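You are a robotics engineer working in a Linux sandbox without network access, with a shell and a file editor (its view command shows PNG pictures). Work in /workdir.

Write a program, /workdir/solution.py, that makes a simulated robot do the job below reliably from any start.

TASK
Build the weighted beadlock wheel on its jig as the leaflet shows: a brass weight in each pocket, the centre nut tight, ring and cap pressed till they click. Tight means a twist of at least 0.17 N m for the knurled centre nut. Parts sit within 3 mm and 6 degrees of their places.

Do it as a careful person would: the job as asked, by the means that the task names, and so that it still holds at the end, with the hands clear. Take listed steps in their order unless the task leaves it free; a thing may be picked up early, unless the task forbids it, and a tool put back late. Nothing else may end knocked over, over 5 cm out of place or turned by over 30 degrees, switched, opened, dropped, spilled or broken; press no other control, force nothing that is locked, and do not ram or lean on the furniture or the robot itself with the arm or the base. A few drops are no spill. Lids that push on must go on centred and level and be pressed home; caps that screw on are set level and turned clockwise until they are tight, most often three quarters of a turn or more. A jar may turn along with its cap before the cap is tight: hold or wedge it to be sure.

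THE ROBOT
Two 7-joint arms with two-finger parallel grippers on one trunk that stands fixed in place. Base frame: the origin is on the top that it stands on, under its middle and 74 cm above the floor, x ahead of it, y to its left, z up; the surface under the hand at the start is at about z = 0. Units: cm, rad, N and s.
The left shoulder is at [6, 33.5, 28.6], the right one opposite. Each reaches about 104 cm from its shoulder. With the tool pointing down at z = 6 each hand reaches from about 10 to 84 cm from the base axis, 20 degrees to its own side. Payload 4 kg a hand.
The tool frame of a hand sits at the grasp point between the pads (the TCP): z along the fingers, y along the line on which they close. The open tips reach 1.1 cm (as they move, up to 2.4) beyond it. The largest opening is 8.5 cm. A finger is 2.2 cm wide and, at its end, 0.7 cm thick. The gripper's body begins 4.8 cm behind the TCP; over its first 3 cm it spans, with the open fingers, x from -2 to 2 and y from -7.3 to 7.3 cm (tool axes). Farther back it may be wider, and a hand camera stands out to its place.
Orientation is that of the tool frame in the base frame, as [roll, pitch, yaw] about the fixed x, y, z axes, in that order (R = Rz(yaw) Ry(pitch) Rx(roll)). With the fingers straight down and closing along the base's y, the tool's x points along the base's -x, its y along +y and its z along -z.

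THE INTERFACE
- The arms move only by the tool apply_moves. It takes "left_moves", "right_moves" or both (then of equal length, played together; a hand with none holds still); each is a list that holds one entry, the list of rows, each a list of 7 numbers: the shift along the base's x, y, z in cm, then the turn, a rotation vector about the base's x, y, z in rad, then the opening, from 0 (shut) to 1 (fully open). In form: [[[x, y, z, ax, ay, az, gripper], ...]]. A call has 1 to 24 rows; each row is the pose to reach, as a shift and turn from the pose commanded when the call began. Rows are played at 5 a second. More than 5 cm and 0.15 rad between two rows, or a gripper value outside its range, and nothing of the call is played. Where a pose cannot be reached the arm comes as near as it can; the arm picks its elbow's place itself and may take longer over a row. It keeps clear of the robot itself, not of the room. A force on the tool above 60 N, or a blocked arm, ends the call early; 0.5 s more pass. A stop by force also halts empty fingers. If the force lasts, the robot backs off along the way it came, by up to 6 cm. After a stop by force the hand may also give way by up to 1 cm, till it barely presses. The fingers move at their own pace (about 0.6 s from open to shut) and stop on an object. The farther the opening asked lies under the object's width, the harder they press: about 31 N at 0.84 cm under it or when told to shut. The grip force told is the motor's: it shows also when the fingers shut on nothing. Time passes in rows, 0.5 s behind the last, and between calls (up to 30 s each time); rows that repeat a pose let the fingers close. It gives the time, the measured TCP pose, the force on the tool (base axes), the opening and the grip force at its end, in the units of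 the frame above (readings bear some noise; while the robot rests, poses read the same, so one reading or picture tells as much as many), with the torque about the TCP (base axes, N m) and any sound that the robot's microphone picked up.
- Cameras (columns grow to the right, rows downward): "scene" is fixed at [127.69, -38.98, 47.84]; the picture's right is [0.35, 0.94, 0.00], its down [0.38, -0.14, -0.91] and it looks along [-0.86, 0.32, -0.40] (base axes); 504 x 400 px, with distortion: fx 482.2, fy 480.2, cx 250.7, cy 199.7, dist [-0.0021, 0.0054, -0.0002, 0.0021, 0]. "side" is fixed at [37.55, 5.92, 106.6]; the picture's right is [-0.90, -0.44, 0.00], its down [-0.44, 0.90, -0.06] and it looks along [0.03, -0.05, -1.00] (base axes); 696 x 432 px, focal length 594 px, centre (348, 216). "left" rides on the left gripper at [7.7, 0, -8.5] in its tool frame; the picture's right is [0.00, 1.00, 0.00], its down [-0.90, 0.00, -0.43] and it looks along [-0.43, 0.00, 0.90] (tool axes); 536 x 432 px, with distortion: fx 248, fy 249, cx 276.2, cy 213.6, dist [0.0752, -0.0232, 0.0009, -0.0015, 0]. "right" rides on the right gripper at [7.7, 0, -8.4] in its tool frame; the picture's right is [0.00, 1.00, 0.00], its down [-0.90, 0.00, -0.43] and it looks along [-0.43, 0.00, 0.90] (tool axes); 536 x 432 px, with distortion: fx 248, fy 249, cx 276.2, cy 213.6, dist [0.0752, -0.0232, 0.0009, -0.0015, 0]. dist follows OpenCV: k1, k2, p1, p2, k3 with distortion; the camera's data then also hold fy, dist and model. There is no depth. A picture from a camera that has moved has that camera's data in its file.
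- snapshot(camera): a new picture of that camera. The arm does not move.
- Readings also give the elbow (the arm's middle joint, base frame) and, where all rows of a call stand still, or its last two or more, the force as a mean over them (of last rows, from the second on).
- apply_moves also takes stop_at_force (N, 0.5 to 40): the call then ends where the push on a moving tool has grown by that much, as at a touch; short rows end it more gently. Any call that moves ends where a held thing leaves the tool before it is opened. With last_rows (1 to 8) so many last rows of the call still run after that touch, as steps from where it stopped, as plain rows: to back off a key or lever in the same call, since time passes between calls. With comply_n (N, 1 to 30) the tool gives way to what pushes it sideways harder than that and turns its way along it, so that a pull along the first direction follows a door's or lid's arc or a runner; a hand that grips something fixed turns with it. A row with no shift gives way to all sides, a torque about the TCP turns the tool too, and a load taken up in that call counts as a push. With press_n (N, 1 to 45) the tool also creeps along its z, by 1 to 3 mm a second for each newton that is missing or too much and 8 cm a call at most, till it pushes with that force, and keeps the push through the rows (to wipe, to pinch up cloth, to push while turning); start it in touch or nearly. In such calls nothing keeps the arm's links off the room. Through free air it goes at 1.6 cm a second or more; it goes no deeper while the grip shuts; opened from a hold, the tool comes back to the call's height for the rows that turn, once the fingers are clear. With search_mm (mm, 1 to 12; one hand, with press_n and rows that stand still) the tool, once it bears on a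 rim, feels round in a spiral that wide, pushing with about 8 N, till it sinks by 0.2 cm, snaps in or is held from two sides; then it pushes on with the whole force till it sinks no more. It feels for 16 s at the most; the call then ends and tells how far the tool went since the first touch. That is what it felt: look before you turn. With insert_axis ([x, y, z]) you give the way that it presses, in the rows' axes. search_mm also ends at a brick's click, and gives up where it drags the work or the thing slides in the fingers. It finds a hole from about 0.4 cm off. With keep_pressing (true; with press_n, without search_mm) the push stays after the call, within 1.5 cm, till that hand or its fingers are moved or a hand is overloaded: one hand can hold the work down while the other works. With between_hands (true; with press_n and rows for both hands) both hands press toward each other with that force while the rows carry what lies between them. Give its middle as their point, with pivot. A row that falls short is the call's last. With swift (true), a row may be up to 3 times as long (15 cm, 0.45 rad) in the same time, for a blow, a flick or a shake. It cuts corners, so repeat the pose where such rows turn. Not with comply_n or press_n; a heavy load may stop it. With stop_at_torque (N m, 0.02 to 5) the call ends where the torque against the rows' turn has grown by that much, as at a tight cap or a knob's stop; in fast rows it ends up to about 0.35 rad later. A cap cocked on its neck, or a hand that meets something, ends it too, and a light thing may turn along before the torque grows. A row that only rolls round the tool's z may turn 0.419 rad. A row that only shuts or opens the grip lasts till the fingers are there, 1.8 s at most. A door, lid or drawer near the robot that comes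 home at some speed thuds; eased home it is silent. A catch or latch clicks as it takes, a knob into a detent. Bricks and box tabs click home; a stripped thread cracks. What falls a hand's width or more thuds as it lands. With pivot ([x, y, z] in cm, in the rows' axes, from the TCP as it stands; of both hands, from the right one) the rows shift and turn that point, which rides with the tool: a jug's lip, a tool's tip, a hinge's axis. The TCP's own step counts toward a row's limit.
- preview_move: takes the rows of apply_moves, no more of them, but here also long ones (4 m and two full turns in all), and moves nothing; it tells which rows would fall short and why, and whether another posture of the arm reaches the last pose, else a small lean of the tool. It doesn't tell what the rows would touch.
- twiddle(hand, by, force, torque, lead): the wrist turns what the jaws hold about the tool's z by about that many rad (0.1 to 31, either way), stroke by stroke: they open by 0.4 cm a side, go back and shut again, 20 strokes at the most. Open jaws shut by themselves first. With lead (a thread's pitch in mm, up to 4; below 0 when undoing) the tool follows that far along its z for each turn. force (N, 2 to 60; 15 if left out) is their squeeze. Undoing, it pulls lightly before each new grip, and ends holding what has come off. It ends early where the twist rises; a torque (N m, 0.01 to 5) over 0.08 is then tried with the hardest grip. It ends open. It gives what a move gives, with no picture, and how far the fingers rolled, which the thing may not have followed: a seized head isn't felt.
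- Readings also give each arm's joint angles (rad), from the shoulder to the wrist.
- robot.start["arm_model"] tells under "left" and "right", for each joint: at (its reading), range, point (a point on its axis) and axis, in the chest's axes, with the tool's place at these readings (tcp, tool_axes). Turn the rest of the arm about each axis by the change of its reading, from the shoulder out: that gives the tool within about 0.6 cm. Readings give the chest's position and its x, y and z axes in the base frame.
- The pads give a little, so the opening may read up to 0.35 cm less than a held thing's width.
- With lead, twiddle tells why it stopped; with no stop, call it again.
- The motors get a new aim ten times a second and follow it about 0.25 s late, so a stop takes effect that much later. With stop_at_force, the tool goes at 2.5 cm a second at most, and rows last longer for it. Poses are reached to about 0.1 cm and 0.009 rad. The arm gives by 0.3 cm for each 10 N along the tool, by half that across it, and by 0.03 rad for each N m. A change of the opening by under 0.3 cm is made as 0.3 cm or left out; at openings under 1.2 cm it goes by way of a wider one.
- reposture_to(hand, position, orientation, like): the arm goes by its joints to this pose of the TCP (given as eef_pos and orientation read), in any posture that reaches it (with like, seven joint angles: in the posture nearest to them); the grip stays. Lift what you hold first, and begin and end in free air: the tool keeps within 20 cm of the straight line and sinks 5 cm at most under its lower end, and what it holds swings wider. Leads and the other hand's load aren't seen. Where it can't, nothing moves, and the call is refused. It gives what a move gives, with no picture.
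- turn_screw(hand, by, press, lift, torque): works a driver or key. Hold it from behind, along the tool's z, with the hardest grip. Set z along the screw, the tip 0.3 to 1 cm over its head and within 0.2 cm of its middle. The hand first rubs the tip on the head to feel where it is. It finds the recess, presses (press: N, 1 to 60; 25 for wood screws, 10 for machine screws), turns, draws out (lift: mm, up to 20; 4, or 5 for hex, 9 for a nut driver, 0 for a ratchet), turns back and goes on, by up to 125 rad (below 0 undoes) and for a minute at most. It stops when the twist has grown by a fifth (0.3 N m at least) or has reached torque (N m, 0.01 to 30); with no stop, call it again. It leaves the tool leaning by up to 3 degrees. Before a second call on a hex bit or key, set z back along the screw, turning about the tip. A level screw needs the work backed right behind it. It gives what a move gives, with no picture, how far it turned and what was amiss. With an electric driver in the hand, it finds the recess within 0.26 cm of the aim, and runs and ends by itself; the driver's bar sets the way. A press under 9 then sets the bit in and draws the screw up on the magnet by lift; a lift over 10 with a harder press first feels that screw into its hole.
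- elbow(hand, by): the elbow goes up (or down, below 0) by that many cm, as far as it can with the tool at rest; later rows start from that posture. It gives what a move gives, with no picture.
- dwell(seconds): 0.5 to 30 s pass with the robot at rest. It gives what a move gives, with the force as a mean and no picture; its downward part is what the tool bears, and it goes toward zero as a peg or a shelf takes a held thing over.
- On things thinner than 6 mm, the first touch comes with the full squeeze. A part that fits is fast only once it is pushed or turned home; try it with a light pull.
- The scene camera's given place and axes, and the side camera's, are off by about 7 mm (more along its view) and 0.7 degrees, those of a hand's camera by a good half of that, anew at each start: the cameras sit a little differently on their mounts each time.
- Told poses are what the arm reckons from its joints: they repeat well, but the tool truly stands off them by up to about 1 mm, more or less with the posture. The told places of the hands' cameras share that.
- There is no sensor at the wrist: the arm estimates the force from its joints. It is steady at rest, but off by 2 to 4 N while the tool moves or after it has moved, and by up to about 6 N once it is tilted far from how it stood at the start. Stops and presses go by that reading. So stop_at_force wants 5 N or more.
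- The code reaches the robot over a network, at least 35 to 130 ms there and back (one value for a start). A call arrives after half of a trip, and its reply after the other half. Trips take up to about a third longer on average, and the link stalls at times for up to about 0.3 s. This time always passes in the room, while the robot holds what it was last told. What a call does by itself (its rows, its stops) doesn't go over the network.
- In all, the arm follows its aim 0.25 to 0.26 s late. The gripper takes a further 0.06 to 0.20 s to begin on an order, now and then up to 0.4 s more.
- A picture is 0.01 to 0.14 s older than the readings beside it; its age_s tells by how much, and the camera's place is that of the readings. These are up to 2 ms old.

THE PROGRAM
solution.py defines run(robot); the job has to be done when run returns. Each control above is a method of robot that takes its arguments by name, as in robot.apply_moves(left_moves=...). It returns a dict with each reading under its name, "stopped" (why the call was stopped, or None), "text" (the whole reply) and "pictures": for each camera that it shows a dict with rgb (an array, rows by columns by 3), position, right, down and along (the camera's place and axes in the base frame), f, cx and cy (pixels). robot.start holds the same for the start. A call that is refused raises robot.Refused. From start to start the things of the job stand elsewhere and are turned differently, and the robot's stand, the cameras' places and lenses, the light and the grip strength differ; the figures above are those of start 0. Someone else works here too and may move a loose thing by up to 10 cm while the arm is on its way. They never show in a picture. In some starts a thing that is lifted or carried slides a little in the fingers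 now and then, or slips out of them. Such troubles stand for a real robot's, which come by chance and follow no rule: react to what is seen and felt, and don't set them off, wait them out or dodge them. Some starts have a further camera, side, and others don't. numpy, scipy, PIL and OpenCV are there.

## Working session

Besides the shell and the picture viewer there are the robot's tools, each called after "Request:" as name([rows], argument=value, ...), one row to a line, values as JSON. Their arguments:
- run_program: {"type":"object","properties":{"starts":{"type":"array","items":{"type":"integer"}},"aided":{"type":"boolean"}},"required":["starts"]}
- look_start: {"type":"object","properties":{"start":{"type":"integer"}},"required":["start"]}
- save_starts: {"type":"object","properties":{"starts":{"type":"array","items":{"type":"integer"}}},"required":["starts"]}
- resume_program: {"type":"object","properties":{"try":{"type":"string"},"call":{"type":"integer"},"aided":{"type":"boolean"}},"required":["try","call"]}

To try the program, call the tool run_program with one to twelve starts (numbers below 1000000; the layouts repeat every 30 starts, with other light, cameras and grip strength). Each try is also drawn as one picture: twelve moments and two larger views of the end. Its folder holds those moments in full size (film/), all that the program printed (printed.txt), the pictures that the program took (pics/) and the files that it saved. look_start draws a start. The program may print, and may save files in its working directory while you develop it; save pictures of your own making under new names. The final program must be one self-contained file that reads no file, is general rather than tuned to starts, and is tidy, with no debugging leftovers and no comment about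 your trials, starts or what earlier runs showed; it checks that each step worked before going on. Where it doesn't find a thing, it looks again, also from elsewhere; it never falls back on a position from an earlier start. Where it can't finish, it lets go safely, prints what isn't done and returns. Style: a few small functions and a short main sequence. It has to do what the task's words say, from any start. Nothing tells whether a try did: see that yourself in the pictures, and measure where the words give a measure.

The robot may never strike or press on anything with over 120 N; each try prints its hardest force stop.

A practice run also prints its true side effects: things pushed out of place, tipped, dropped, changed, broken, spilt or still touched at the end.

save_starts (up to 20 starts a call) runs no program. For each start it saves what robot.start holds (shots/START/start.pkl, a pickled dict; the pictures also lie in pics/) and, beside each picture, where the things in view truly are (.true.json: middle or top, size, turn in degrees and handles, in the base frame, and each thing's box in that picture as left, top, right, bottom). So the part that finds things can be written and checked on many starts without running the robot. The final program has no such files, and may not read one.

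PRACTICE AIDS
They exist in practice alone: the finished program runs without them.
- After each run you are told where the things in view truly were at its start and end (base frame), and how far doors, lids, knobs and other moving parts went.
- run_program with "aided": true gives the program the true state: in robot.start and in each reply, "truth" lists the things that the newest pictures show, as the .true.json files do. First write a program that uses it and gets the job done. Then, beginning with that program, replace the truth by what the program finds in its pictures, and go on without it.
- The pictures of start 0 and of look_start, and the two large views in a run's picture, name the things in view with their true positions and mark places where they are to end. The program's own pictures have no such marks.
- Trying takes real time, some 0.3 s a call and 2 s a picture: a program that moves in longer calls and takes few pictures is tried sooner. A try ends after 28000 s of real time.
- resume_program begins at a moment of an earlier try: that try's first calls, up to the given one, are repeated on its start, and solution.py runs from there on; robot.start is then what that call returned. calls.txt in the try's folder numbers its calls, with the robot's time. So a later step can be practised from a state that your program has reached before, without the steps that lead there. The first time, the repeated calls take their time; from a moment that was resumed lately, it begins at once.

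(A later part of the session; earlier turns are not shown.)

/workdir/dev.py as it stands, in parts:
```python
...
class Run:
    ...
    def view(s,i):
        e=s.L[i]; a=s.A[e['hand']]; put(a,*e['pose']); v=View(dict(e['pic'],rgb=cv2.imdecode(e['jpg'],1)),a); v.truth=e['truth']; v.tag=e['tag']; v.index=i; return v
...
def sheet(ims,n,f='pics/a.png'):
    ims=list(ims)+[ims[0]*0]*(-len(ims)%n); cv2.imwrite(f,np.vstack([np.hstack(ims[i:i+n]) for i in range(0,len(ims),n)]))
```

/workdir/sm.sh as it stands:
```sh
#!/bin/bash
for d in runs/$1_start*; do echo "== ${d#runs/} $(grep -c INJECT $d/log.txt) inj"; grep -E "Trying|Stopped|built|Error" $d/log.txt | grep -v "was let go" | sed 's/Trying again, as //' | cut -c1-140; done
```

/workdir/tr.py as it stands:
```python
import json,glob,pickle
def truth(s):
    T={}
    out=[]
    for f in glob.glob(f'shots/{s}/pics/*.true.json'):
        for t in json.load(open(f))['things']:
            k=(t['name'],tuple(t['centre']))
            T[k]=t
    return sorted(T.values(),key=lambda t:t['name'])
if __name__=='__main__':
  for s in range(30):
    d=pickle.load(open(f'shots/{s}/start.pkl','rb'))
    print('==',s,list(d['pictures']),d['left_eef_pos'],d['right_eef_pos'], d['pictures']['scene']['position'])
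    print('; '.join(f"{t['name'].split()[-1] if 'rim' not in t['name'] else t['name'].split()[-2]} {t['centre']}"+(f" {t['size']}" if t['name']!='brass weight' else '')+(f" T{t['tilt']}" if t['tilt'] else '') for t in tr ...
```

Request:
resume_program(try="runs/045_start18", call=155, aided=true)

```text
start 18: the program ran to its end; ended at 483 s after 68 calls; force stops 0; side effects: none; picture: runs/046_start18/film.png
truly, at the start (base frame, cm): hex hub middle [18.3, -3.1, 3.9], turned 8.0 degrees; brass disc middle [11.4, 2.2, 0.4], turned -73.0 degrees; inner rim middle [11.6, 16.0, 0.9], turned 64.0 degrees; trail tyre middle [39.6, 24.3, 1.9], turned -122.0 degrees; retaining plate middle [22.6, -10.0, 0.6], turned 60.0 degrees; spoked outer rim middle [14.4, -19.2, 0.6], turned 71.0 degrees; brass weight middle [37.7, -0.3, 1.1], turned 127.0 degrees; brass weight middle [30.8, -21.2, 1.1], turned 98.0 degrees; brass weight middle [36.3, 4.9, 1.1], turned -81.0 degrees; brass weight middle [44.6, 4.3, 1.1], turned -144.0 degrees; brass weight middle [37.4, 9.2, 1.1], turned -140.0 degrees; brass weight middle [40.8, 5.9, 1.1], turned -121.0 degrees; beadlock ring middle [39.9, -27.7, 2.5], turned -76.0 degrees; knurled centre nut middle [31.4, -44.2, 0.8], turned 10.0 degrees; hub cap middle [41.2, -10.9, 0.6], turned -153.0 degrees; ring rest middle [38.9, -23.6, 1.1], turned -76.0 degrees
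truly, at the end (base frame, cm): hex hub middle [30.5, -10.0, 6.1], turned -25.0 degrees; brass disc middle [11.4, 2.2, 0.4], turned -73.0 degrees; inner rim middle [11.6, 16.0, 0.9], turned 64.0 degrees; trail tyre middle [39.6, 24.3, 1.9], turned -122.0 degrees; retaining plate middle [22.6, -10.0, 0.6], turned 60.0 degrees; spoked outer rim middle [14.4, -19.2, 0.6], turned 71.0 degrees; brass weight middle [37.7, -0.3, 1.1], turned 127.0 degrees; brass weight middle [30.8, -21.2, 1.1], turned 98.0 degrees; brass weight middle [36.3, 4.9, 1.1], turned -81.0 degrees; brass weight middle [44.6, 4.3, 1.1], turned -144.0 degrees; brass weight middle [37.4, 9.2, 1.1], turned -140.0 degrees; brass weight middle [40.8, 5.9, 1.1], turned -121.0 degrees; beadlock ring middle [39.9, -27.7, 2.5], turned -76.0 degrees; knurled centre nut middle [31.4, -44.2, 0.8], turned 10.0 degrees; hub cap middle [41.2, -10.9, 0.6], turned -153.0 degrees
```

```bash
cd /workdir && grep -v stock runs/046_start18/log.txt | cut -c1-200
```

```text
[0s c0 v0] == hub
[348s c7 v2]   inspect hub[ 28.3 -32.1] -> hub[ 28.39 -32.03   1.32] ax[ 0.85  0.52 -0.11] q0.34 err[ 0.29 -0.2  -0.03] T97
[364s c15 v4]   sight -0.09 q0.26 err[ 0.3   0.19 -0.03] T97 o1.34
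[365s c16 v4]   picked right rel0.5 tilt0.3 off0.4 gap1.1 o1.34 load hub[-2.7  -0.01  2.32] ax[ 0.98  0.   -0.18] q0.00
[376s c19 v4]     ~  r  [30.75, -27.49, 2.95] F [-0.3, 0.1, -0.1] ['row 12: F'] 
[378s c21 v4]   put down hub[ 28.  -26.    1.2] ax[ 0.88 -0.47  0.  ] q0.00
[386s c25 v6]   inspect hub[ 28. -26.] -> hub[ 27.74 -26.3    1.32] ax[ 0.86 -0.51 -0.11] q0.35 err[-0.02 -0.27 -0.03] T97
[401s c33 v8]   sight -0.54 q0.20 err[ 0.33 -0.24  0.07] T97 o1.41
[403s c34 v8]   picked right rel-0.8 tilt0.62 off0 gap1.1 o1.41 load hub[-2.04  0.    3.23] ax[ 0.87 -0.   -0.49] q0.00
[423s c38 v8]     ~  r  [60.21, -33.8, 3.75] F [-1.3, -0.2, 0.9] ['row 10: F'] 
[424s c39 v8]     ~  r  [60.11, -33.83, 3.73] F [-0.6, 0.3, 0.6] ['row 4: F'] 
[427s c41 v8]   put down hub[ 60. -32.   0.] q0.00
[439s c46 v10]   inspect hub[ 60. -32.] -> hub[ 60.17 -31.89   0.  ] q0.41 err[0.07 0.01 0.  ]
[452s c55 v12]   sight -0.06 q0.46 err[0.03 0.04 0.  ] o1.41
[454s c56 v12]   picked right rel-0.5 tilt0 off0 gap1.1 o1.41 load hub[0.01 0.01 3.68] ax[ 0. -0. -1.] q0.00
[459s c58 v13]   sight -0.12 q0.32 err[ 0.03  0.08 -0.01] o1.41
[469s c64 v13]     ~  r  [30.48, -9.92, 6.54] F [0.1, -0.6, 1.6] ['row 9: F'] 
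[474s c65 v13]     ~  r {'press_n': 10, 'stop_at_torque': 0.3} [30.52, -9.91, 5.82] F [-3.7, 0.2, 7.6] [] 
[483s c68 v13] wall 186 cpu 21 MB 147
```

```bash
cd /workdir && (cat src/*.py dev_hook.py; echo "SEED=7"; cat ex_fault.py) > solution.py
```

```text
(no output)
```

Request:
run_program(starts=[362,366,371,373,376,379,382,388], aided=true)

```text
start 362: the program ran to its end; ended at 1931 s after 956 calls; force stops 0; side effects: none; picture: runs/047_start362/film.png
truly, at the start (base frame, cm): hex hub middle [43.3, 19.2, 3.9], turned -107.0 degrees; brass disc middle [15.3, -3.5, 0.4], turned -25.0 degrees; inner rim middle [14.2, 23.9, 0.9], turned 101.0 degrees; trail tyre middle [43.9, 34.3, 1.9], turned -71.0 degrees; retaining plate middle [35.8, 8.3, 0.6], turned 79.0 degrees; spoked outer rim middle [15.6, -20.7, 0.6], turned 0.0 degrees; brass weight middle [41.3, 7.7, 1.1], turned -10.0 degrees; brass weight middle [16.2, 4.5, 1.1], turned -65.0 degrees; brass weight middle [16.8, 10.0, 1.1], turned -96.0 degrees; brass weight middle [27.6, -9.7, 1.1], turned 81.0 degrees; brass weight middle [35.4, 15.8, 1.1], turned 33.0 degrees; brass weight middle [28.0, 40.6, 1.1], turned 48.0 degrees; beadlock ring middle [37.1, -15.4, 2.5], turned -86.0 degrees; knurled centre nut middle [30.0, 1.1, 0.8], turned 12.0 degrees; hub cap middle [25.6, -32.1, 0.6], turned -66.0 degrees; leaflet middle [57.4, 2.2, 13.3], turned -94.0 degrees
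truly, at the end (base frame, cm): hex hub middle [25.5, 5.0, 6.1], turned -95.0 degrees; brass disc middle [25.5, 5.0, 3.6], turned -24.0 degrees; inner rim middle [25.5, 5.0, 4.9], turned 164.0 degrees; trail tyre middle [25.5, 4.9, 6.3], turned -137.0 degrees; retaining plate middle [25.5, 4.9, 7.1], turned 81.0 degrees; spoked outer rim middle [25.5, 5.0, 8.4], turned 2.0 degrees; brass weight middle [25.1, 6.4, 5.5], turned -44.0 degrees; brass weight middle [24.0, 5.4, 5.5], turned 18.0 degrees; brass weight middle [24.4, 3.9, 5.5], turned -123.0 degrees; brass weight middle [25.8, 3.4, 5.5], turned 159.0 degrees; brass weight middle [26.6, 6.0, 5.5], turned 100.0 degrees; brass weight middle [27.0, 4.5, 5.5], turned 18.0 degrees; beadlock ring middle [25.5, 5.0, 8.9], turned -69.0 degrees; knurled centre nut middle [25.5, 5.0, 9.7], turned 98.0 degrees; hub cap middle [25.5, 5.0, 10.7], turned -12.0 degrees

start 366: the program ran to its end; ended at 474 s after 237 calls; force stops 0; side effects: none; picture: runs/047_start366/film.png
truly, at the start (base frame, cm): hex hub middle [32.9, -3.4, 3.9], turned -108.0 degrees; brass disc middle [22.1, -47.2, 0.4], turned 30.0 degrees; inner rim middle [14.2, -8.9, 0.9], turned 141.0 degrees; trail tyre middle [37.0, 24.6, 1.9], turned -135.0 degrees; retaining plate middle [36.2, -10.5, 0.6], turned -60.0 degrees; spoked outer rim middle [4.2, -13.8, 0.6], turned 31.0 degrees; brass weight middle [26.4, -7.4, 1.9], turned 170.0 degrees; brass weight middle [15.7, 0.3, 1.1], turned -22.0 degrees; brass weight middle [33.4, 9.1, 1.1], turned 3.0 degrees; brass weight middle [26.4, -13.2, 1.9], turned 111.0 degrees; brass weight middle [16.1, -15.8, 1.1], turned -134.0 degrees; brass weight middle [10.6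, 6.0, 1.1], turned 115.0 degrees; beadlock ring middle [27.7, -31.1, 2.5], turned -105.0 degrees; knurled centre nut middle [36.3, -49.8, 0.8], turned -24.0 degrees; hub cap middle [37.5, -27.8, 0.6], turned -16.0 degrees; leaflet middle [56.4, -18.0, 13.3], turned -83.0 degrees
truly, at the end (base frame, cm): hex hub middle [32.9, -3.4, 3.9], turned -108.0 degrees; brass disc middle [22.1, -47.2, 0.4], turned 30.0 degrees; inner rim middle [14.2, -8.9, 0.9], turned 141.0 degrees; trail tyre middle [37.0, 24.6, 1.9], turned -135.0 degrees; retaining plate middle [36.2, -10.5, 0.6], turned -60.0 degrees; spoked outer rim middle [4.2, -13.8, 0.6], turned 31.0 degrees; brass weight middle [24.5, -5.9, 1.3], turned -134.0 degrees; brass weight middle [15.7, 0.3, 1.1], turned -22.0 degrees; brass weight middle [33.4, 9.1, 1.1], turned 3.0 degrees; brass weight middle [24.9, -12.6, 1.3], turned 71.0 degrees; brass weight middle [16.1, -15.8, 1.1], turned -134.0 degrees; brass weight middle [10.6, 6.0, 1.1], turned 115.0 degrees; beadlock ring middle [27.7, -31.1, 2.5], turned -105.0 degrees; knurled centre nut middle [36.3, -49.8, 0.8], turned -24.0 degrees; hub cap middle [37.5, -27.8, 0.6], turned -16.0 degrees

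start 371: the program ran to its end; ended at 2609 s after 1406 calls; force stops 0; side effects: none; picture: runs/047_start371/film.png
truly, at the start (base frame, cm): hex hub middle [18.2, -21.4, 3.9], turned -145.0 degrees; brass disc middle [39.8, -29.9, 0.4], turned 175.0 degrees; inner rim middle [41.2, 14.4, 0.9], turned -135.0 degrees; trail tyre middle [44.8, 30.4, 1.9], turned 6.0 degrees; retaining plate middle [20.1, 13.6, 0.6], turned -158.0 degrees; spoked outer rim middle [41.1, -0.4, 0.6], turned 162.0 degrees; brass weight middle [47.3, -2.4, 1.1], turned 6.0 degrees; brass weight middle [14.7, 2.2, 1.1], turned 179.0 degrees; brass weight middle [21.8, -6.8, 1.1], turned 28.0 degrees; brass weight middle [53.0, 16.7, 1.1], turned -8.0 degrees; brass weight middle [31.8, 6.1, 0.5], turned 168.0 degrees; brass weight middle [43.5, 21.7, 1.1], turned 83.0 degrees; beadlock ring middle [39.0, -21.2, 2.5], turned -90.0 degrees; knurled centre nut middle [23.5, -29.0, 0.8], turned -48.0 degrees; hub cap middle [20.9, -15.8, 0.6], turned -18.0 degrees; ring rest middle [39.0, -17.0, 1.1], turned -90.0 degrees
truly, at the end (base frame, cm): hex hub middle [30.5, 0.0, 6.1], turned -90.0 degrees; brass disc middle [30.5, 0.0, 3.7], turned -155.0 degrees; inner rim middle [30.5, -0.1, 4.9], turned -138.0 degrees; trail tyre middle [30.6, -0.1, 6.3], turned -43.0 degrees; retaining plate middle [30.5, -0.1, 7.2], turned -177.0 degrees; spoked outer rim middle [30.5, -0.1, 8.4], turned 144.0 degrees; brass weight middle [31.7, 0.9, 5.5], turned 98.0 degrees; brass weight middle [32.0, -0.5, 5.5], turned 63.0 degrees; brass weight middle [29.1, 0.4, 5.5], turned -97.0 degrees; brass weight middle [29.4, -1.1, 5.5], turned 120.0 degrees; beadlock ring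 middle [41.0, -8.6, 1.1], turned 68.0 degrees; knurled centre nut middle [23.5, -29.0, 0.8], turned -48.0 degrees; hub cap middle [20.9, -15.8, 0.6], turned -18.0 degrees

start 373: the program ran to its end; ended at 2227 s after 1053 calls; force stops 0; side effects: none; picture: runs/047_start373/film.png
truly, at the start (base frame, cm): hex hub middle [37.5, -17.7, 3.9], turned 145.0 degrees; brass disc middle [30.2, -20.4, 0.4], turned -5.0 degrees; inner rim middle [14.4, 17.6, 0.9], turned -100.0 degrees; trail tyre middle [55.2, 19.6, 1.9], turned -113.0 degrees; retaining plate middle [35.0, 22.7, 0.6], turned -1.0 degrees; spoked outer rim middle [13.7, -10.7, 0.6], turned 1.0 degrees; brass weight middle [38.5, -4.2, 1.1], turned -11.0 degrees; brass weight middle [22.5, -6.1, 1.1], turned -121.0 degrees; brass weight middle [23.6, -12.6, 1.1], turned 74.0 degrees; brass weight middle [41.6, -16.1, 1.1], turned -164.0 degrees; brass weight middle [42.7, 4.9, 1.1], turned -131.0 degrees; brass weight middle [52.5, 3.2, 1.1], turned 28.0 degrees; beadlock ring middle [43.4, -35.0, 2.5], turned -64.0 degrees; knurled centre nut middle [19.8, -32.8, 0.8], turned 74.0 degrees; hub cap middle [21.6, -48.0, 0.6], turned 100.0 degrees; weight block middle [29.2, 6.0, 0.6], turned -90.0 degrees
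truly, at the end (base frame, cm): hex hub middle [30.5, -10.0, 6.1], turned -153.0 degrees; brass disc middle [30.5, -10.0, 3.6], turned 1.0 degrees; trail tyre middle [30.5, -10.0, 6.3], turned -156.0 degrees; retaining plate middle [30.5, -10.0, 7.1], turned -51.0 degrees; spoked outer rim middle [30.4, -10.0, 8.4], turned 12.0 degrees; beadlock ring middle [30.4, -10.0, 8.9], turned 26.0 degrees; knurled centre nut middle [30.5, -10.0, 9.7], turned 44.0 degrees; hub cap middle [30.5, -10.0, 10.7], turned 147.0 degrees; ring rest middle [41.5, -31.2, 1.1], turned -64.0 degrees

start 376: the program ran to its end; ended at 381 s after 183 calls; force stops 0; side effects: none; picture: runs/047_start376/film.png
truly, at the start (base frame, cm): hex hub middle [4.5, -23.6, 3.9], turned 12.0 degrees; brass disc middle [31.2, -28.2, 0.4], turned -12.0 degrees; inner rim middle [17.0, 5.4, 0.9], turned 110.0 degrees; trail tyre middle [33.3, 35.2, 1.9], turned -74.0 degrees; retaining plate middle [32.3, 20.0, 0.6], turned -179.0 degrees; spoked outer rim middle [18.8, -22.4, 0.6], turned 18.0 degrees; brass weight middle [9.6, 7.1, 1.1], turned 53.0 degrees; brass weight middle [15.0, -1.1, 1.1], turned -95.0 degrees; brass weight middle [38.6, -6.2, 1.1], turned -47.0 degrees; brass weight middle [26.0, 8.5, 1.9], turned -110.0 degrees; brass weight middle [35.4, 4.2, 1.1], turned -153.0 degrees; brass weight middle [15.4, 39.3, 1.1], turned -117.0 degrees; beadlock ring middle [28.8, -12.0, 2.5], turned -112.0 degrees; knurled centre nut middle [17.0, -30.8, 0.8], turned 43.0 degrees; hub cap middle [41.4, 0.4, 0.6], turned -41.0 degrees; leaflet middle [56.2, 4.6, 13.3], turned -86.0 degrees
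truly, at the end (base frame, cm): hex hub middle [6.5, -26.1, 0.9], turned 64.0 degrees; brass disc middle [31.2, -28.2, 0.4], turned -12.0 degrees; inner rim middle [17.0, 5.4, 0.9], turned 110.0 degrees; trail tyre middle [33.3, 35.2, 1.9], turned -74.0 degrees; retaining plate middle [32.3, 20.0, 0.6], turned -179.0 degrees; spoked outer rim middle [18.8, -22.4, 0.6], turned 18.0 degrees; brass weight middle [9.6, 7.1, 1.1], turned 53.0 degrees; brass weight middle [15.0, -1.1, 1.1], turned -95.0 degrees; brass weight middle [38.6, -6.2, 1.1], turned -47.0 degrees; brass weight middle [16.0, 12.1, 1.1], turned -111.0 degrees; brass weight middle [35.4, 4.2, 1.1], turned -153.0 degrees; brass weight middle [15.4, 39.3, 1.1], turned -117.0 degrees; beadlock ring middle [28.8, -12.0, 2.5], turned -112.0 degrees; knurled centre nut middle [17.0, -30.8, 0.8], turned 43.0 degrees; hub cap middle [41.4, 0.4, 0.6], turned -41.0 degrees

start 379: the program ran to its end; ended at 1210 s after 593 calls; force stops 0; side effects: none; picture: runs/047_start379/film.png
truly, at the start (base frame, cm): hex hub middle [19.3, -5.2, 3.9], turned -77.0 degrees; brass disc middle [17.7, 4.2, 0.4], turned -33.0 degrees; inner rim middle [15.5, -15.4, 0.9], turned 7.0 degrees; trail tyre middle [39.0, 26.8, 1.9], turned -90.0 degrees; retaining plate middle [9.2, 10.4, 0.6], turned -65.0 degrees; spoked outer rim middle [32.2, -7.4, 0.6], turned -77.0 degrees; brass weight middle [53.4, 27.4, 1.1], turned -155.0 degrees; brass weight middle [19.6, 33.8, 1.1], turned 77.0 degrees; brass weight middle [40.5, -2.8, 1.1], turned -178.0 degrees; brass weight middle [37.9, 6.5, 1.1], turned 122.0 degrees; brass weight middle [41.7, 13.9, 1.1], turned -56.0 degrees; brass weight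 middle [14.1, 16.5, 1.1], turned 178.0 degrees; beadlock ring middle [44.3, -17.1, 2.5], turned -86.0 degrees; knurled centre nut middle [39.7, -31.5, 0.8], turned 135.0 degrees; hub cap middle [33.4, -15.4, 0.6], turned -28.0 degrees; leaflet middle [61.6, 1.3, 13.3], turned -95.0 degrees
truly, at the end (base frame, cm): hex hub middle [30.5, 0.0, 6.1], turned -90.0 degrees; brass disc middle [30.5, -0.1, 3.7], turned -52.0 degrees; inner rim middle [30.5, -0.1, 4.9], turned 33.0 degrees; trail tyre middle [39.0, 26.8, 1.9], turned -90.0 degrees; retaining plate middle [9.2, 10.4, 0.6], turned -65.0 degrees; spoked outer rim middle [32.2, -7.4, 0.6], turned -77.0 degrees; brass weight middle [29.2, -0.9, 5.5], turned -23.0 degrees; brass weight middle [32.6, 1.0, 1.3], turned 30.0 degrees; brass weight middle [31.9, -0.7, 5.5], turned 76.0 degrees; brass weight middle [31.8, 0.8, 5.5], turned 111.0 degrees; brass weight middle [30.4, 1.5, 5.5], turned -8.0 degrees; brass weight middle [29.1, 0.6, 5.5], turned -106.0 degrees; beadlock ring middle [44.3, -17.1, 2.5], turned -86.0 degrees; knurled centre nut middle [39.7, -31.5, 0.8], turned 135.0 degrees; hub cap middle [33.4, -15.4, 0.6], turned -28.0 degrees

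start 382: the program ran to its end; ended at 2670 s after 1305 calls; force stops 0; side effects: none; picture: runs/047_start382/film.png
truly, at the start (base frame, cm): hex hub middle [18.1, -33.5, 3.9], turned 52.0 degrees; brass disc middle [29.6, -8.4, 0.4], turned 95.0 degrees; inner rim middle [51.4, 27.7, 0.9], turned 65.0 degrees; trail tyre middle [26.8, 33.6, 1.9], turned -37.0 degrees; retaining plate middle [18.4, 16.8, 0.6], turned 116.0 degrees; spoked outer rim middle [41.0, -1.9, 0.6], turned -166.0 degrees; brass weight middle [40.0, 13.3, 1.1], turned 113.0 degrees; brass weight middle [37.2, 4.0, 1.1], turned 150.0 degrees; brass weight middle [38.4, 8.3, 1.1], turned -78.0 degrees; brass weight middle [23.1, -15.1, 1.1], turned -133.0 degrees; brass weight middle [21.2, 3.2, 1.1], turned -154.0 degrees; brass weight middle [29.8, -7.8, 1.8], turned -83.0 degrees; beadlock ring middle [38.1, -22.3, 2.5], turned -86.0 degrees; knurled centre nut middle [10.2, -15.1, 0.8], turned 26.0 degrees; hub cap middle [45.1, -9.7, 0.6], turned 74.0 degrees; leaflet middle [58.4, -8.7, 13.3], turned -91.0 degrees
truly, at the end (base frame, cm): hex hub middle [30.5, 0.0, 6.1], turned -35.0 degrees; brass disc middle [30.5, 0.0, 3.6], turned 95.0 degrees; inner rim middle [30.5, 0.0, 4.9], turned 14.0 degrees; trail tyre middle [30.5, 0.0, 6.3], turned -157.0 degrees; retaining plate middle [30.5, 0.0, 7.1], turned 87.0 degrees; spoked outer rim middle [30.5, 0.0, 8.4], turned 176.0 degrees; brass weight middle [31.6, -1.1, 5.5], turned -129.0 degrees; brass weight middle [30.9, 1.4, 5.5], turned -117.0 degrees; brass weight middle [32.0, 0.3, 5.5], turned -22.0 degrees; brass weight middle [29.0, -0.4, 5.5], turned 137.0 degrees; brass weight middle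 [29.4, 1.1, 5.5], turned -149.0 degrees; brass weight middle [30.0, -1.5, 5.5], turned -163.0 degrees; beadlock ring middle [30.5, 0.0, 8.9], turned -133.0 degrees; knurled centre nut middle [30.5, 0.0, 9.7], turned 28.0 degrees; hub cap middle [30.5, 0.0, 10.7], turned 75.0 degrees

start 388: the program ran to its end; ended at 1852 s after 881 calls; force stops 0; side effects: none; picture: runs/047_start388/film.png
truly, at the start (base frame, cm): hex hub middle [35.6, -4.7, 3.9], turned 33.0 degrees; brass disc middle [13.8, -20.9, 0.4], turned -21.0 degrees; inner rim middle [36.6, -13.6, 0.9], turned 146.0 degrees; trail tyre middle [33.0, 30.0, 1.9], turned 88.0 degrees; retaining plate middle [12.9, 8.3, 0.6], turned 157.0 degrees; spoked outer rim middle [25.5, -23.8, 0.6], turned 1.0 degrees; brass weight middle [24.6, 21.7, 1.1], turned -152.0 degrees; brass weight middle [29.7, -11.0, 1.9], turned 107.0 degrees; brass weight middle [32.2, 2.2, 1.1], turned -23.0 degrees; brass weight middle [14.9, 20.6, 1.1], turned 179.0 degrees; brass weight middle [17.0, -0.4, 1.1], turned 4.0 degrees; brass weight middle [31.9, 22.1, 1.1], turned 180.0 degrees; beadlock ring middle [35.0, -35.0, 2.5], turned -93.0 degrees; knurled centre nut middle [20.2, -33.8, 0.8], turned -178.0 degrees; hub cap middle [26.7, -3.8, 0.6], turned 150.0 degrees; leaflet middle [55.2, -8.5, 13.3], turned -88.0 degrees
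truly, at the end (base frame, cm): hex hub middle [25.5, -10.0, 6.1], turned 85.0 degrees; brass disc middle [25.5, -10.0, 3.6], turned -89.0 degrees; inner rim middle [25.5, -10.0, 4.9], turned 130.0 degrees; trail tyre middle [25.5, -10.1, 6.3], turned 23.0 degrees; retaining plate middle [25.5, -10.0, 7.1], turned 121.0 degrees; spoked outer rim middle [25.5, -10.0, 8.4], turned 1.0 degrees; brass weight middle [26.0, -8.6, 5.5], turned -148.0 degrees; brass weight middle [24.5, -8.8, 5.5], turned -128.0 degrees; brass weight middle [26.5, -11.2, 5.5], turned 7.0 degrees; brass weight middle [25.0, -11.5, 5.5], turned -178.0 degrees; brass weight middle [24.0, -10.3, 5.5], turned 134.0 degrees; brass weight middle [27.1, -9.8, 5.5], turned -90.0 degrees; beadlock ring middle [25.5, -10.0, 8.9], turned 37.0 degrees; knurled centre nut middle [25.5, -10.0, 9.7], turned 156.0 degrees; hub cap middle [28.7, -5.7, 1.2], turned 145.0 degrees; ring rest middle [35.2, -30.8, 1.1], turned -93.0 degrees
```

```bash
cd /workdir && ./sm.sh 047
```

```text
== 047_start362 3 inj
[743s c401 v104] the weight slipped out of the fingers.
[1013s c551 v144] the weight has slid in the fingers.
[1018s c553 v144] the weight slipped out of the fingers.
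[1924s c954 v248] The wheel is built.
== 047_start366 2 inj
[279s c141 v55] the fingers met something beside the weight.
[417s c208 v80] the fingers met something beside the weight.
[434s c217 v83] the fingers met something beside the weight.
[451s c226 v86] the fingers met something beside the weight.
[467s c235 v89] Stopped, as the fingers met something beside the weight. Not done: hub, disc, inner rim, weight, plate, tyre, outer rim, rin
== 047_start371 7 inj
[513s c304 v75] the weight did not go down to its seat.
[654s c392 v95] the weight slipped out of the fingers.
[1094s c629 v163] the weight slipped out of the fingers.
[1801s c1013 v257] the weight did not go down to its seat.
[2242s c1242 v323] the tyre slipped out of the fingers.
[2566s c1398 v373] there is no free place for the ring.
[2570s c1399 v373] there is no free place for the ring.
[2570s c1399 v373] there is no free place for the ring.
[2570s c1399 v373] there is no free place for the ring.
[2570s c1399 v373] there is no free place for the ring.
[2570s c1399 v373] Stopped, as there is no free place for the ring. Not done: ring, nut, cap.
== 047_start373 7 inj
[570s c315 v98] the weight has moved.
[2220s c1051 v302] The wheel is built.
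== 047_start376 1 inj
[322s c160 v58] the hub cannot be gripped where it is.
[332s c164 v60] the hub cannot be gripped where it is.
[340s c168 v62] the hub cannot be gripped where it is.
[350s c172 v64] the hub cannot be gripped where it is.
[357s c176 v66] the hub cannot be gripped where it is.
[365s c180 v68] Stopped, as the hub cannot be gripped where it is. Not done: hub, disc, inner rim, weight, plate, tyre, outer rim, ring, nut
== 047_start379 1 inj
[684s c365 v104] the fingers missed the weight.
[1201s c591 v197] Stopped, as the weight was not found. Not done: weight, plate, tyre, outer rim, ring, nut, cap.
== 047_start382 9 inj
[1552s c799 v242] the weight has moved.
[2664s c1303 v368] The wheel is built.
== 047_start388 3 inj
[1789s c860 v224] the cap cannot be gripped where it is.
[1801s c864 v226] the cap cannot be gripped where it is.
[1811s c868 v228] the cap cannot be gripped where it is.
[1821s c872 v230] the cap cannot be gripped where it is.
[1832s c876 v232] the cap cannot be gripped where it is.
[1842s c880 v234] Stopped, as the cap cannot be gripped where it is. Not done: cap.
```

```bash
cd /workdir && for s in 366 376 379 388 371; do echo "== $s"; grep -v "POSTURE\| stock " runs/047_start$s/log.txt | tail -n $([ $s = 366 ] && echo 40 || ([ $s = 379 ] && echo 34 || echo 16)) | cut -c1-200; done
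```

```text
== 366
[87s c41 v16]    true odd: []
[118s c59 v24] cal left [ 0.03 -0.19  0.79  0.45 -0.25  0.3 ] [25.44 -9.98  0.  ]
[150s c78 v32] cal right [0.16 0.26 0.29 0.19 0.27 0.62] [ 25.45 -10.03   0.  ]
[150s c78 v32]    true odd: []
[161s c82 v34]   inspect weight[ 26.25 -13.25] -> weight[ 26.32 -13.14   0.8 ] q0.45 err[-0.08  0.06  0.  ]
[173s c91 v36]   sight -0.06 q0.32 err[ 0.01  0.06 -0.  ] o1.08
[176s c93 v36] INJECT weight [ 26.34 -13.24  11.11] d 3
[176s c93 v36] Trying again, as the weight was let go.
[254s c131 v52]    true odd: [('weight', [24.9, -12.6, 1.4], 90)]
[270s c136 v54]   inspect weight[ 24.75 -12.5 ] -> weight[ 24.35 -12.37   0.  ] q0.29 err[-0.55  0.23 -0.3 ] T90
[278s c140 v55]     ~  l  [24.01, -13.19, 4.33] F [0.0, -0.1, 0.3] ['row 5: F'] 
[279s c141 v55] Trying again, as the fingers met something beside the weight.
[285s c145 v57]   inspect weight[26.34 -7.4 ] -> weight[26.28 -7.33  0.8 ] q0.44 err[-0.12  0.07  0.  ]
[298s c154 v59]   sight 0.00 q0.24 err[ 0.05  0.11 -0.  ] T1 o1.08
[301s c156 v59] INJECT weight [26.51 -6.7  11.15] d 3
[301s c156 v59] Trying again, as the weight was let go.
[393s c199 v77]    true odd: [('weight', [24.5, -5.9, 1.3], 91), ('weight', [24.9, -12.6, 1.3], 90)]
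[407s c203 v79]   inspect weight[ 24.75 -12.5 ] -> weight[ 24.32 -12.31   0.  ] q0.28 err[-0.58  0.29 -0.2 ] T90
[416s c207 v80]     ~  r  [24.13, -12.71, 4.32] F [0.9, 0.0, -0.1] ['row 6: F'] 
[417s c208 v80] Trying again, as the fingers met something beside the weight.
[424s c212 v82]   inspect weight[24.91 -6.34] -> weight[24.93 -6.17  0.  ] q0.30 err[ 0.43 -0.27 -0.2 ] T91
[433s c216 v83]     ~  r  [25.03, -6.07, 4.31] F [1.7, -1.2, 1.6] ['row 5: F'] 
[434s c217 v83] Trying again, as the fingers met something beside the weight.
[442s c221 v85]   inspect weight[ 24.32 -12.31] -> weight[ 24.29 -12.31   0.  ] q0.28 err[-0.61  0.29 -0.2 ] T90
[450s c225 v86]     ~  r  [23.99, -12.56, 4.3] F [1.5, -0.7, 1.6] ['row 5: F'] 
[451s c226 v86] Trying again, as the fingers met something beside the weight.
[459s c230 v88]   inspect weight[24.03 -5.53] -> weight[24.81 -6.29  0.  ] q0.31 err[ 0.31 -0.39 -0.2 ] T90
[466s c234 v89]     ~  r  [25.07, -5.99, 4.25] F [-0.2, 1.3, 1.7] ['row 5: F'] 
[467s c235 v89] Stopped, as the fingers met something beside the weight. Not done: hub, disc, inner rim, weight, plate, tyre, outer rim, ring, nut, cap.
[474s c237 v89] wall 543 cpu 52 MB 362
== 376
[340s c168 v62]   inspect hub[  3.09 -24.51] -> hub[  3.07 -24.51   1.32] ax[ 0.89 -0.45 -0.11] q0.40 err[ 0.03 -0.15 -0.03] T97
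[340s c168 v62]   roll_out False
[340s c168 v62] Trying again, as the hub cannot be gripped where it is.
[340s c168 v62] == hub
[350s c172 v64]   inspect hub[  3.07 -24.51] -> hub[  3.04 -24.52   1.32] ax[ 0.89 -0.43 -0.11] q0.43 err[ 0.03 -0.1  -0.03] T97
[350s c172 v64]   roll_out False
[350s c172 v64] Trying again, as the hub cannot be gripped where it is.
[350s c172 v64] == hub
[357s c176 v66]   inspect hub[  3.04 -24.52] -> hub[  3.04 -24.53   1.32] ax[ 0.9  -0.43 -0.11] q0.42 err[ 0.04 -0.1  -0.03] T97
[357s c176 v66]   roll_out False
[357s c176 v66] Trying again, as the hub cannot be gripped where it is.
[357s c176 v66] == hub
[365s c180 v68]   inspect hub[  3.04 -24.53] -> hub[  3.05 -24.57   1.32] ax[ 0.9  -0.43 -0.11] q0.42 err[ 0.05 -0.14 -0.03] T97
[365s c180 v68]   roll_out False
[365s c180 v68] Stopped, as the hub cannot be gripped where it is. Not done: hub, disc, inner rim, weight, plate, tyre, outer rim, ring, nut, cap.
[381s c183 v68] wall 421 cpu 56 MB 355
== 379
[542s c305 v82] Trying again, as the weight was let go.
[618s c342 v98]    true odd: [('weight', [33.2, 0.3, 1.4], 90)]
[632s c346 v100]   inspect weight[30.54 -0.01] -> None 
[652s c351 v101]   pockets phase -26.0 filled [1 1 1 1 0 0] true [33.0]
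[652s c351 v101] == weight
[661s c355 v103]   inspect weight[33.75 -0.25] -> weight[33.78  0.03  0.  ] q0.23 err[ 0.58 -0.27 -0.3 ] T90
[684s c365 v104] Trying again, as the fingers missed the weight.
[766s c403 v120]    true odd: [('weight', [32.6, 1.0, 1.3], 90)]
[781s c407 v122]   inspect weight[30.54 -0.01] -> None 
[802s c412 v123]   pockets phase -26.5 filled [1 1 1 1 0 0] true [33.0]
[802s c412 v123] == weight
[811s c416 v125]   inspect weight[33.5  1. ] -> None 
[830s c422 v127]   inspect weight[53.5  27.25] -> weight[53.46 27.41  0.  ] q0.51 err[0.06 0.01 0.  ]
[846s c431 v129]   sight -0.06 q0.30 err[-0.01  0.02 -0.  ] o1.08
[848s c432 v129]   picked left rel1.6 tilt0 off0 gap1.1 o1.08 load weight[-0.03  0.01  3.84] ax[ 0.01 -0.01 -1.  ] q0.00
[857s c435 v130]   sight 0.03 q0.37 err[ 0.15  0.07 -0.04] o1.08
[865s c440 v130]     ~  l  [29.22, -1.04, 9.63] F [-0.6, -0.5, 1.4] ['row 6: F'] 
[867s c442 v130]   lower [-0.03 -0.01 -0.07]
[871s c446 v131]   pockets phase -26.5 filled [1 1 1 1 1 0] true [33.0]
[871s c446 v131] == weight
[946s c482 v147]    true odd: [('weight', [32.6, 1.0, 1.3], 90)]
[961s c486 v149]   inspect weight[33.5   1.25] -> None 
[971s c490 v151]   inspect weight[33.75 -0.75] -> None 
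[981s c494 v153]   inspect weight[43.5  -6.75] -> None 
[1058s c530 v169]    true odd: [('weight', [32.6, 1.0, 1.3], 90)]
[1072s c534 v171]   inspect weight[33.75  0.5 ] -> None 
[1083s c539 v173]   inspect weight[30.75  3.  ] -> None 
[1092s c543 v175]   inspect weight[44. -7.] -> None 
[1168s c579 v191]    true odd: [('weight', [32.6, 1.0, 1.3], 90)]
[1182s c583 v193]   inspect weight[33.5  1. ] -> None 
[1192s c587 v195]   inspect weight[33.75 -0.75] -> None 
[1201s c591 v197]   inspect weight[44. -7.] -> None 
[1201s c591 v197] Stopped, as the weight was not found. Not done: weight, plate, tyre, outer rim, ring, nut, cap.
[1210s c593 v197] wall 1365 cpu 120 MB 398
== 388
[1789s c860 v224] == cap
[1801s c864 v226]   inspect cap[29.12 -5.31] -> cap[29.04 -5.24  1.13] ax[-0.57 -0.82  0.  ] q0.34 err[-0.   -0.04 -0.07] T90
[1801s c864 v226] Trying again, as the cap cannot be gripped where it is.
[1801s c864 v226] == cap
[1811s c868 v228]   inspect cap[29.04 -5.24] -> cap[29.02 -5.23  1.13] ax[-0.57 -0.82  0.  ] q0.31 err[-0.02 -0.03 -0.07] T90
[1811s c868 v228] Trying again, as the cap cannot be gripped where it is.
[1811s c868 v228] == cap
[1821s c872 v230]   inspect cap[29.02 -5.23] -> cap[29.11 -5.29  1.13] ax[-0.58 -0.81  0.  ] q0.33 err[ 0.06 -0.08 -0.07] T90
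[1821s c872 v230] Trying again, as the cap cannot be gripped where it is.
[1821s c872 v230] == cap
[1832s c876 v232]   inspect cap[29.11 -5.29] -> cap[29.07 -5.26  1.13] ax[-0.58 -0.82  0.  ] q0.33 err[ 0.02 -0.05 -0.07] T90
[1832s c876 v232] Trying again, as the cap cannot be gripped where it is.
[1832s c876 v232] == cap
[1842s c880 v234]   inspect cap[29.07 -5.26] -> cap[29.09 -5.3   1.13] ax[-0.59 -0.81  0.  ] q0.33 err[ 0.03 -0.09 -0.07] T90
[1842s c880 v234] Stopped, as the cap cannot be gripped where it is. Not done: cap.
[1852s c881 v234] wall 2808 cpu 173 MB 410
== 371
[2437s c1339 v353]   picked right rel1.2 tilt0 off0 gap1.1 o5.68 load ring[ 0.   -0.    1.84] ax[ 0.01  0.   -1.  ] q0.00
[2440s c1341 v353] INJECT ring [ 37.75 -13.37  12.59] d 15
[2440s c1341 v353] Trying again, as the ring was let go.
[2517s c1379 v369]    true odd: [('weight', [30.9, -1.6, 5.5], 180), ('weight', [30.2, 1.4, 5.5], 180), ('weight', [29.4, -1.1, 5.5], 180), ('ring', [40.2, -11.8, 1.7], 180)]
[2517s c1379 v369] == ring
[2534s c1384 v371]   inspect ring[ 40.25 -11.75] -> ring[ 40.2  -11.97   1.85] ax[-0. -0. -1.] q0.64 err[ 0.   -0.17 -0.1 ] T180
[2565s c1397 v373]   sight -0.03 q0.50 err[ 0.04  0.07 -0.1 ] T179 o5.64
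[2566s c1398 v373]   picked right rel0.8 tilt0.7 off0 gap1.1 o5.64 load ring[ 0.65 -0.    1.72] ax[0.64 0.   0.77] q0.00
[2566s c1398 v373] Trying again, as there is no free place for the ring.
[2570s c1399 v373] Trying again, as there is no free place for the ring.
[2570s c1399 v373] Trying again, as there is no free place for the ring.
[2570s c1399 v373] Trying again, as there is no free place for the ring.
[2570s c1399 v373] Trying again, as there is no free place for the ring.
[2570s c1399 v373] Stopped, as there is no free place for the ring. Not done: ring, nut, cap.
[2594s c1401 v373]     ~  r  [41.15, -7.88, 3.09] F [0.0, 1.8, -0.8] ['row 4: F'] 
[2609s c1406 v373] wall 3188 cpu 252 MB 483
```

```bash
cd /workdir && cat > t_e.py <<'E'
exec(open('dev.py').read())
ims=[]
for run,idx in (('047_start366',(86,87,88)),('047_start376',(66,67)),('047_start388',(232,233)),('047_start379',(102,103))):
    R=Run('runs/'+run)
    for i in idx:
        v=R.view(i); ims.append(np.clip(255*(v.rgb/255.)**0.75,0,255).astype(np.uint8)[:,:,::-1].copy())
sheet(ims,3)
E
python t_e.py
```

```text
(no output)
```

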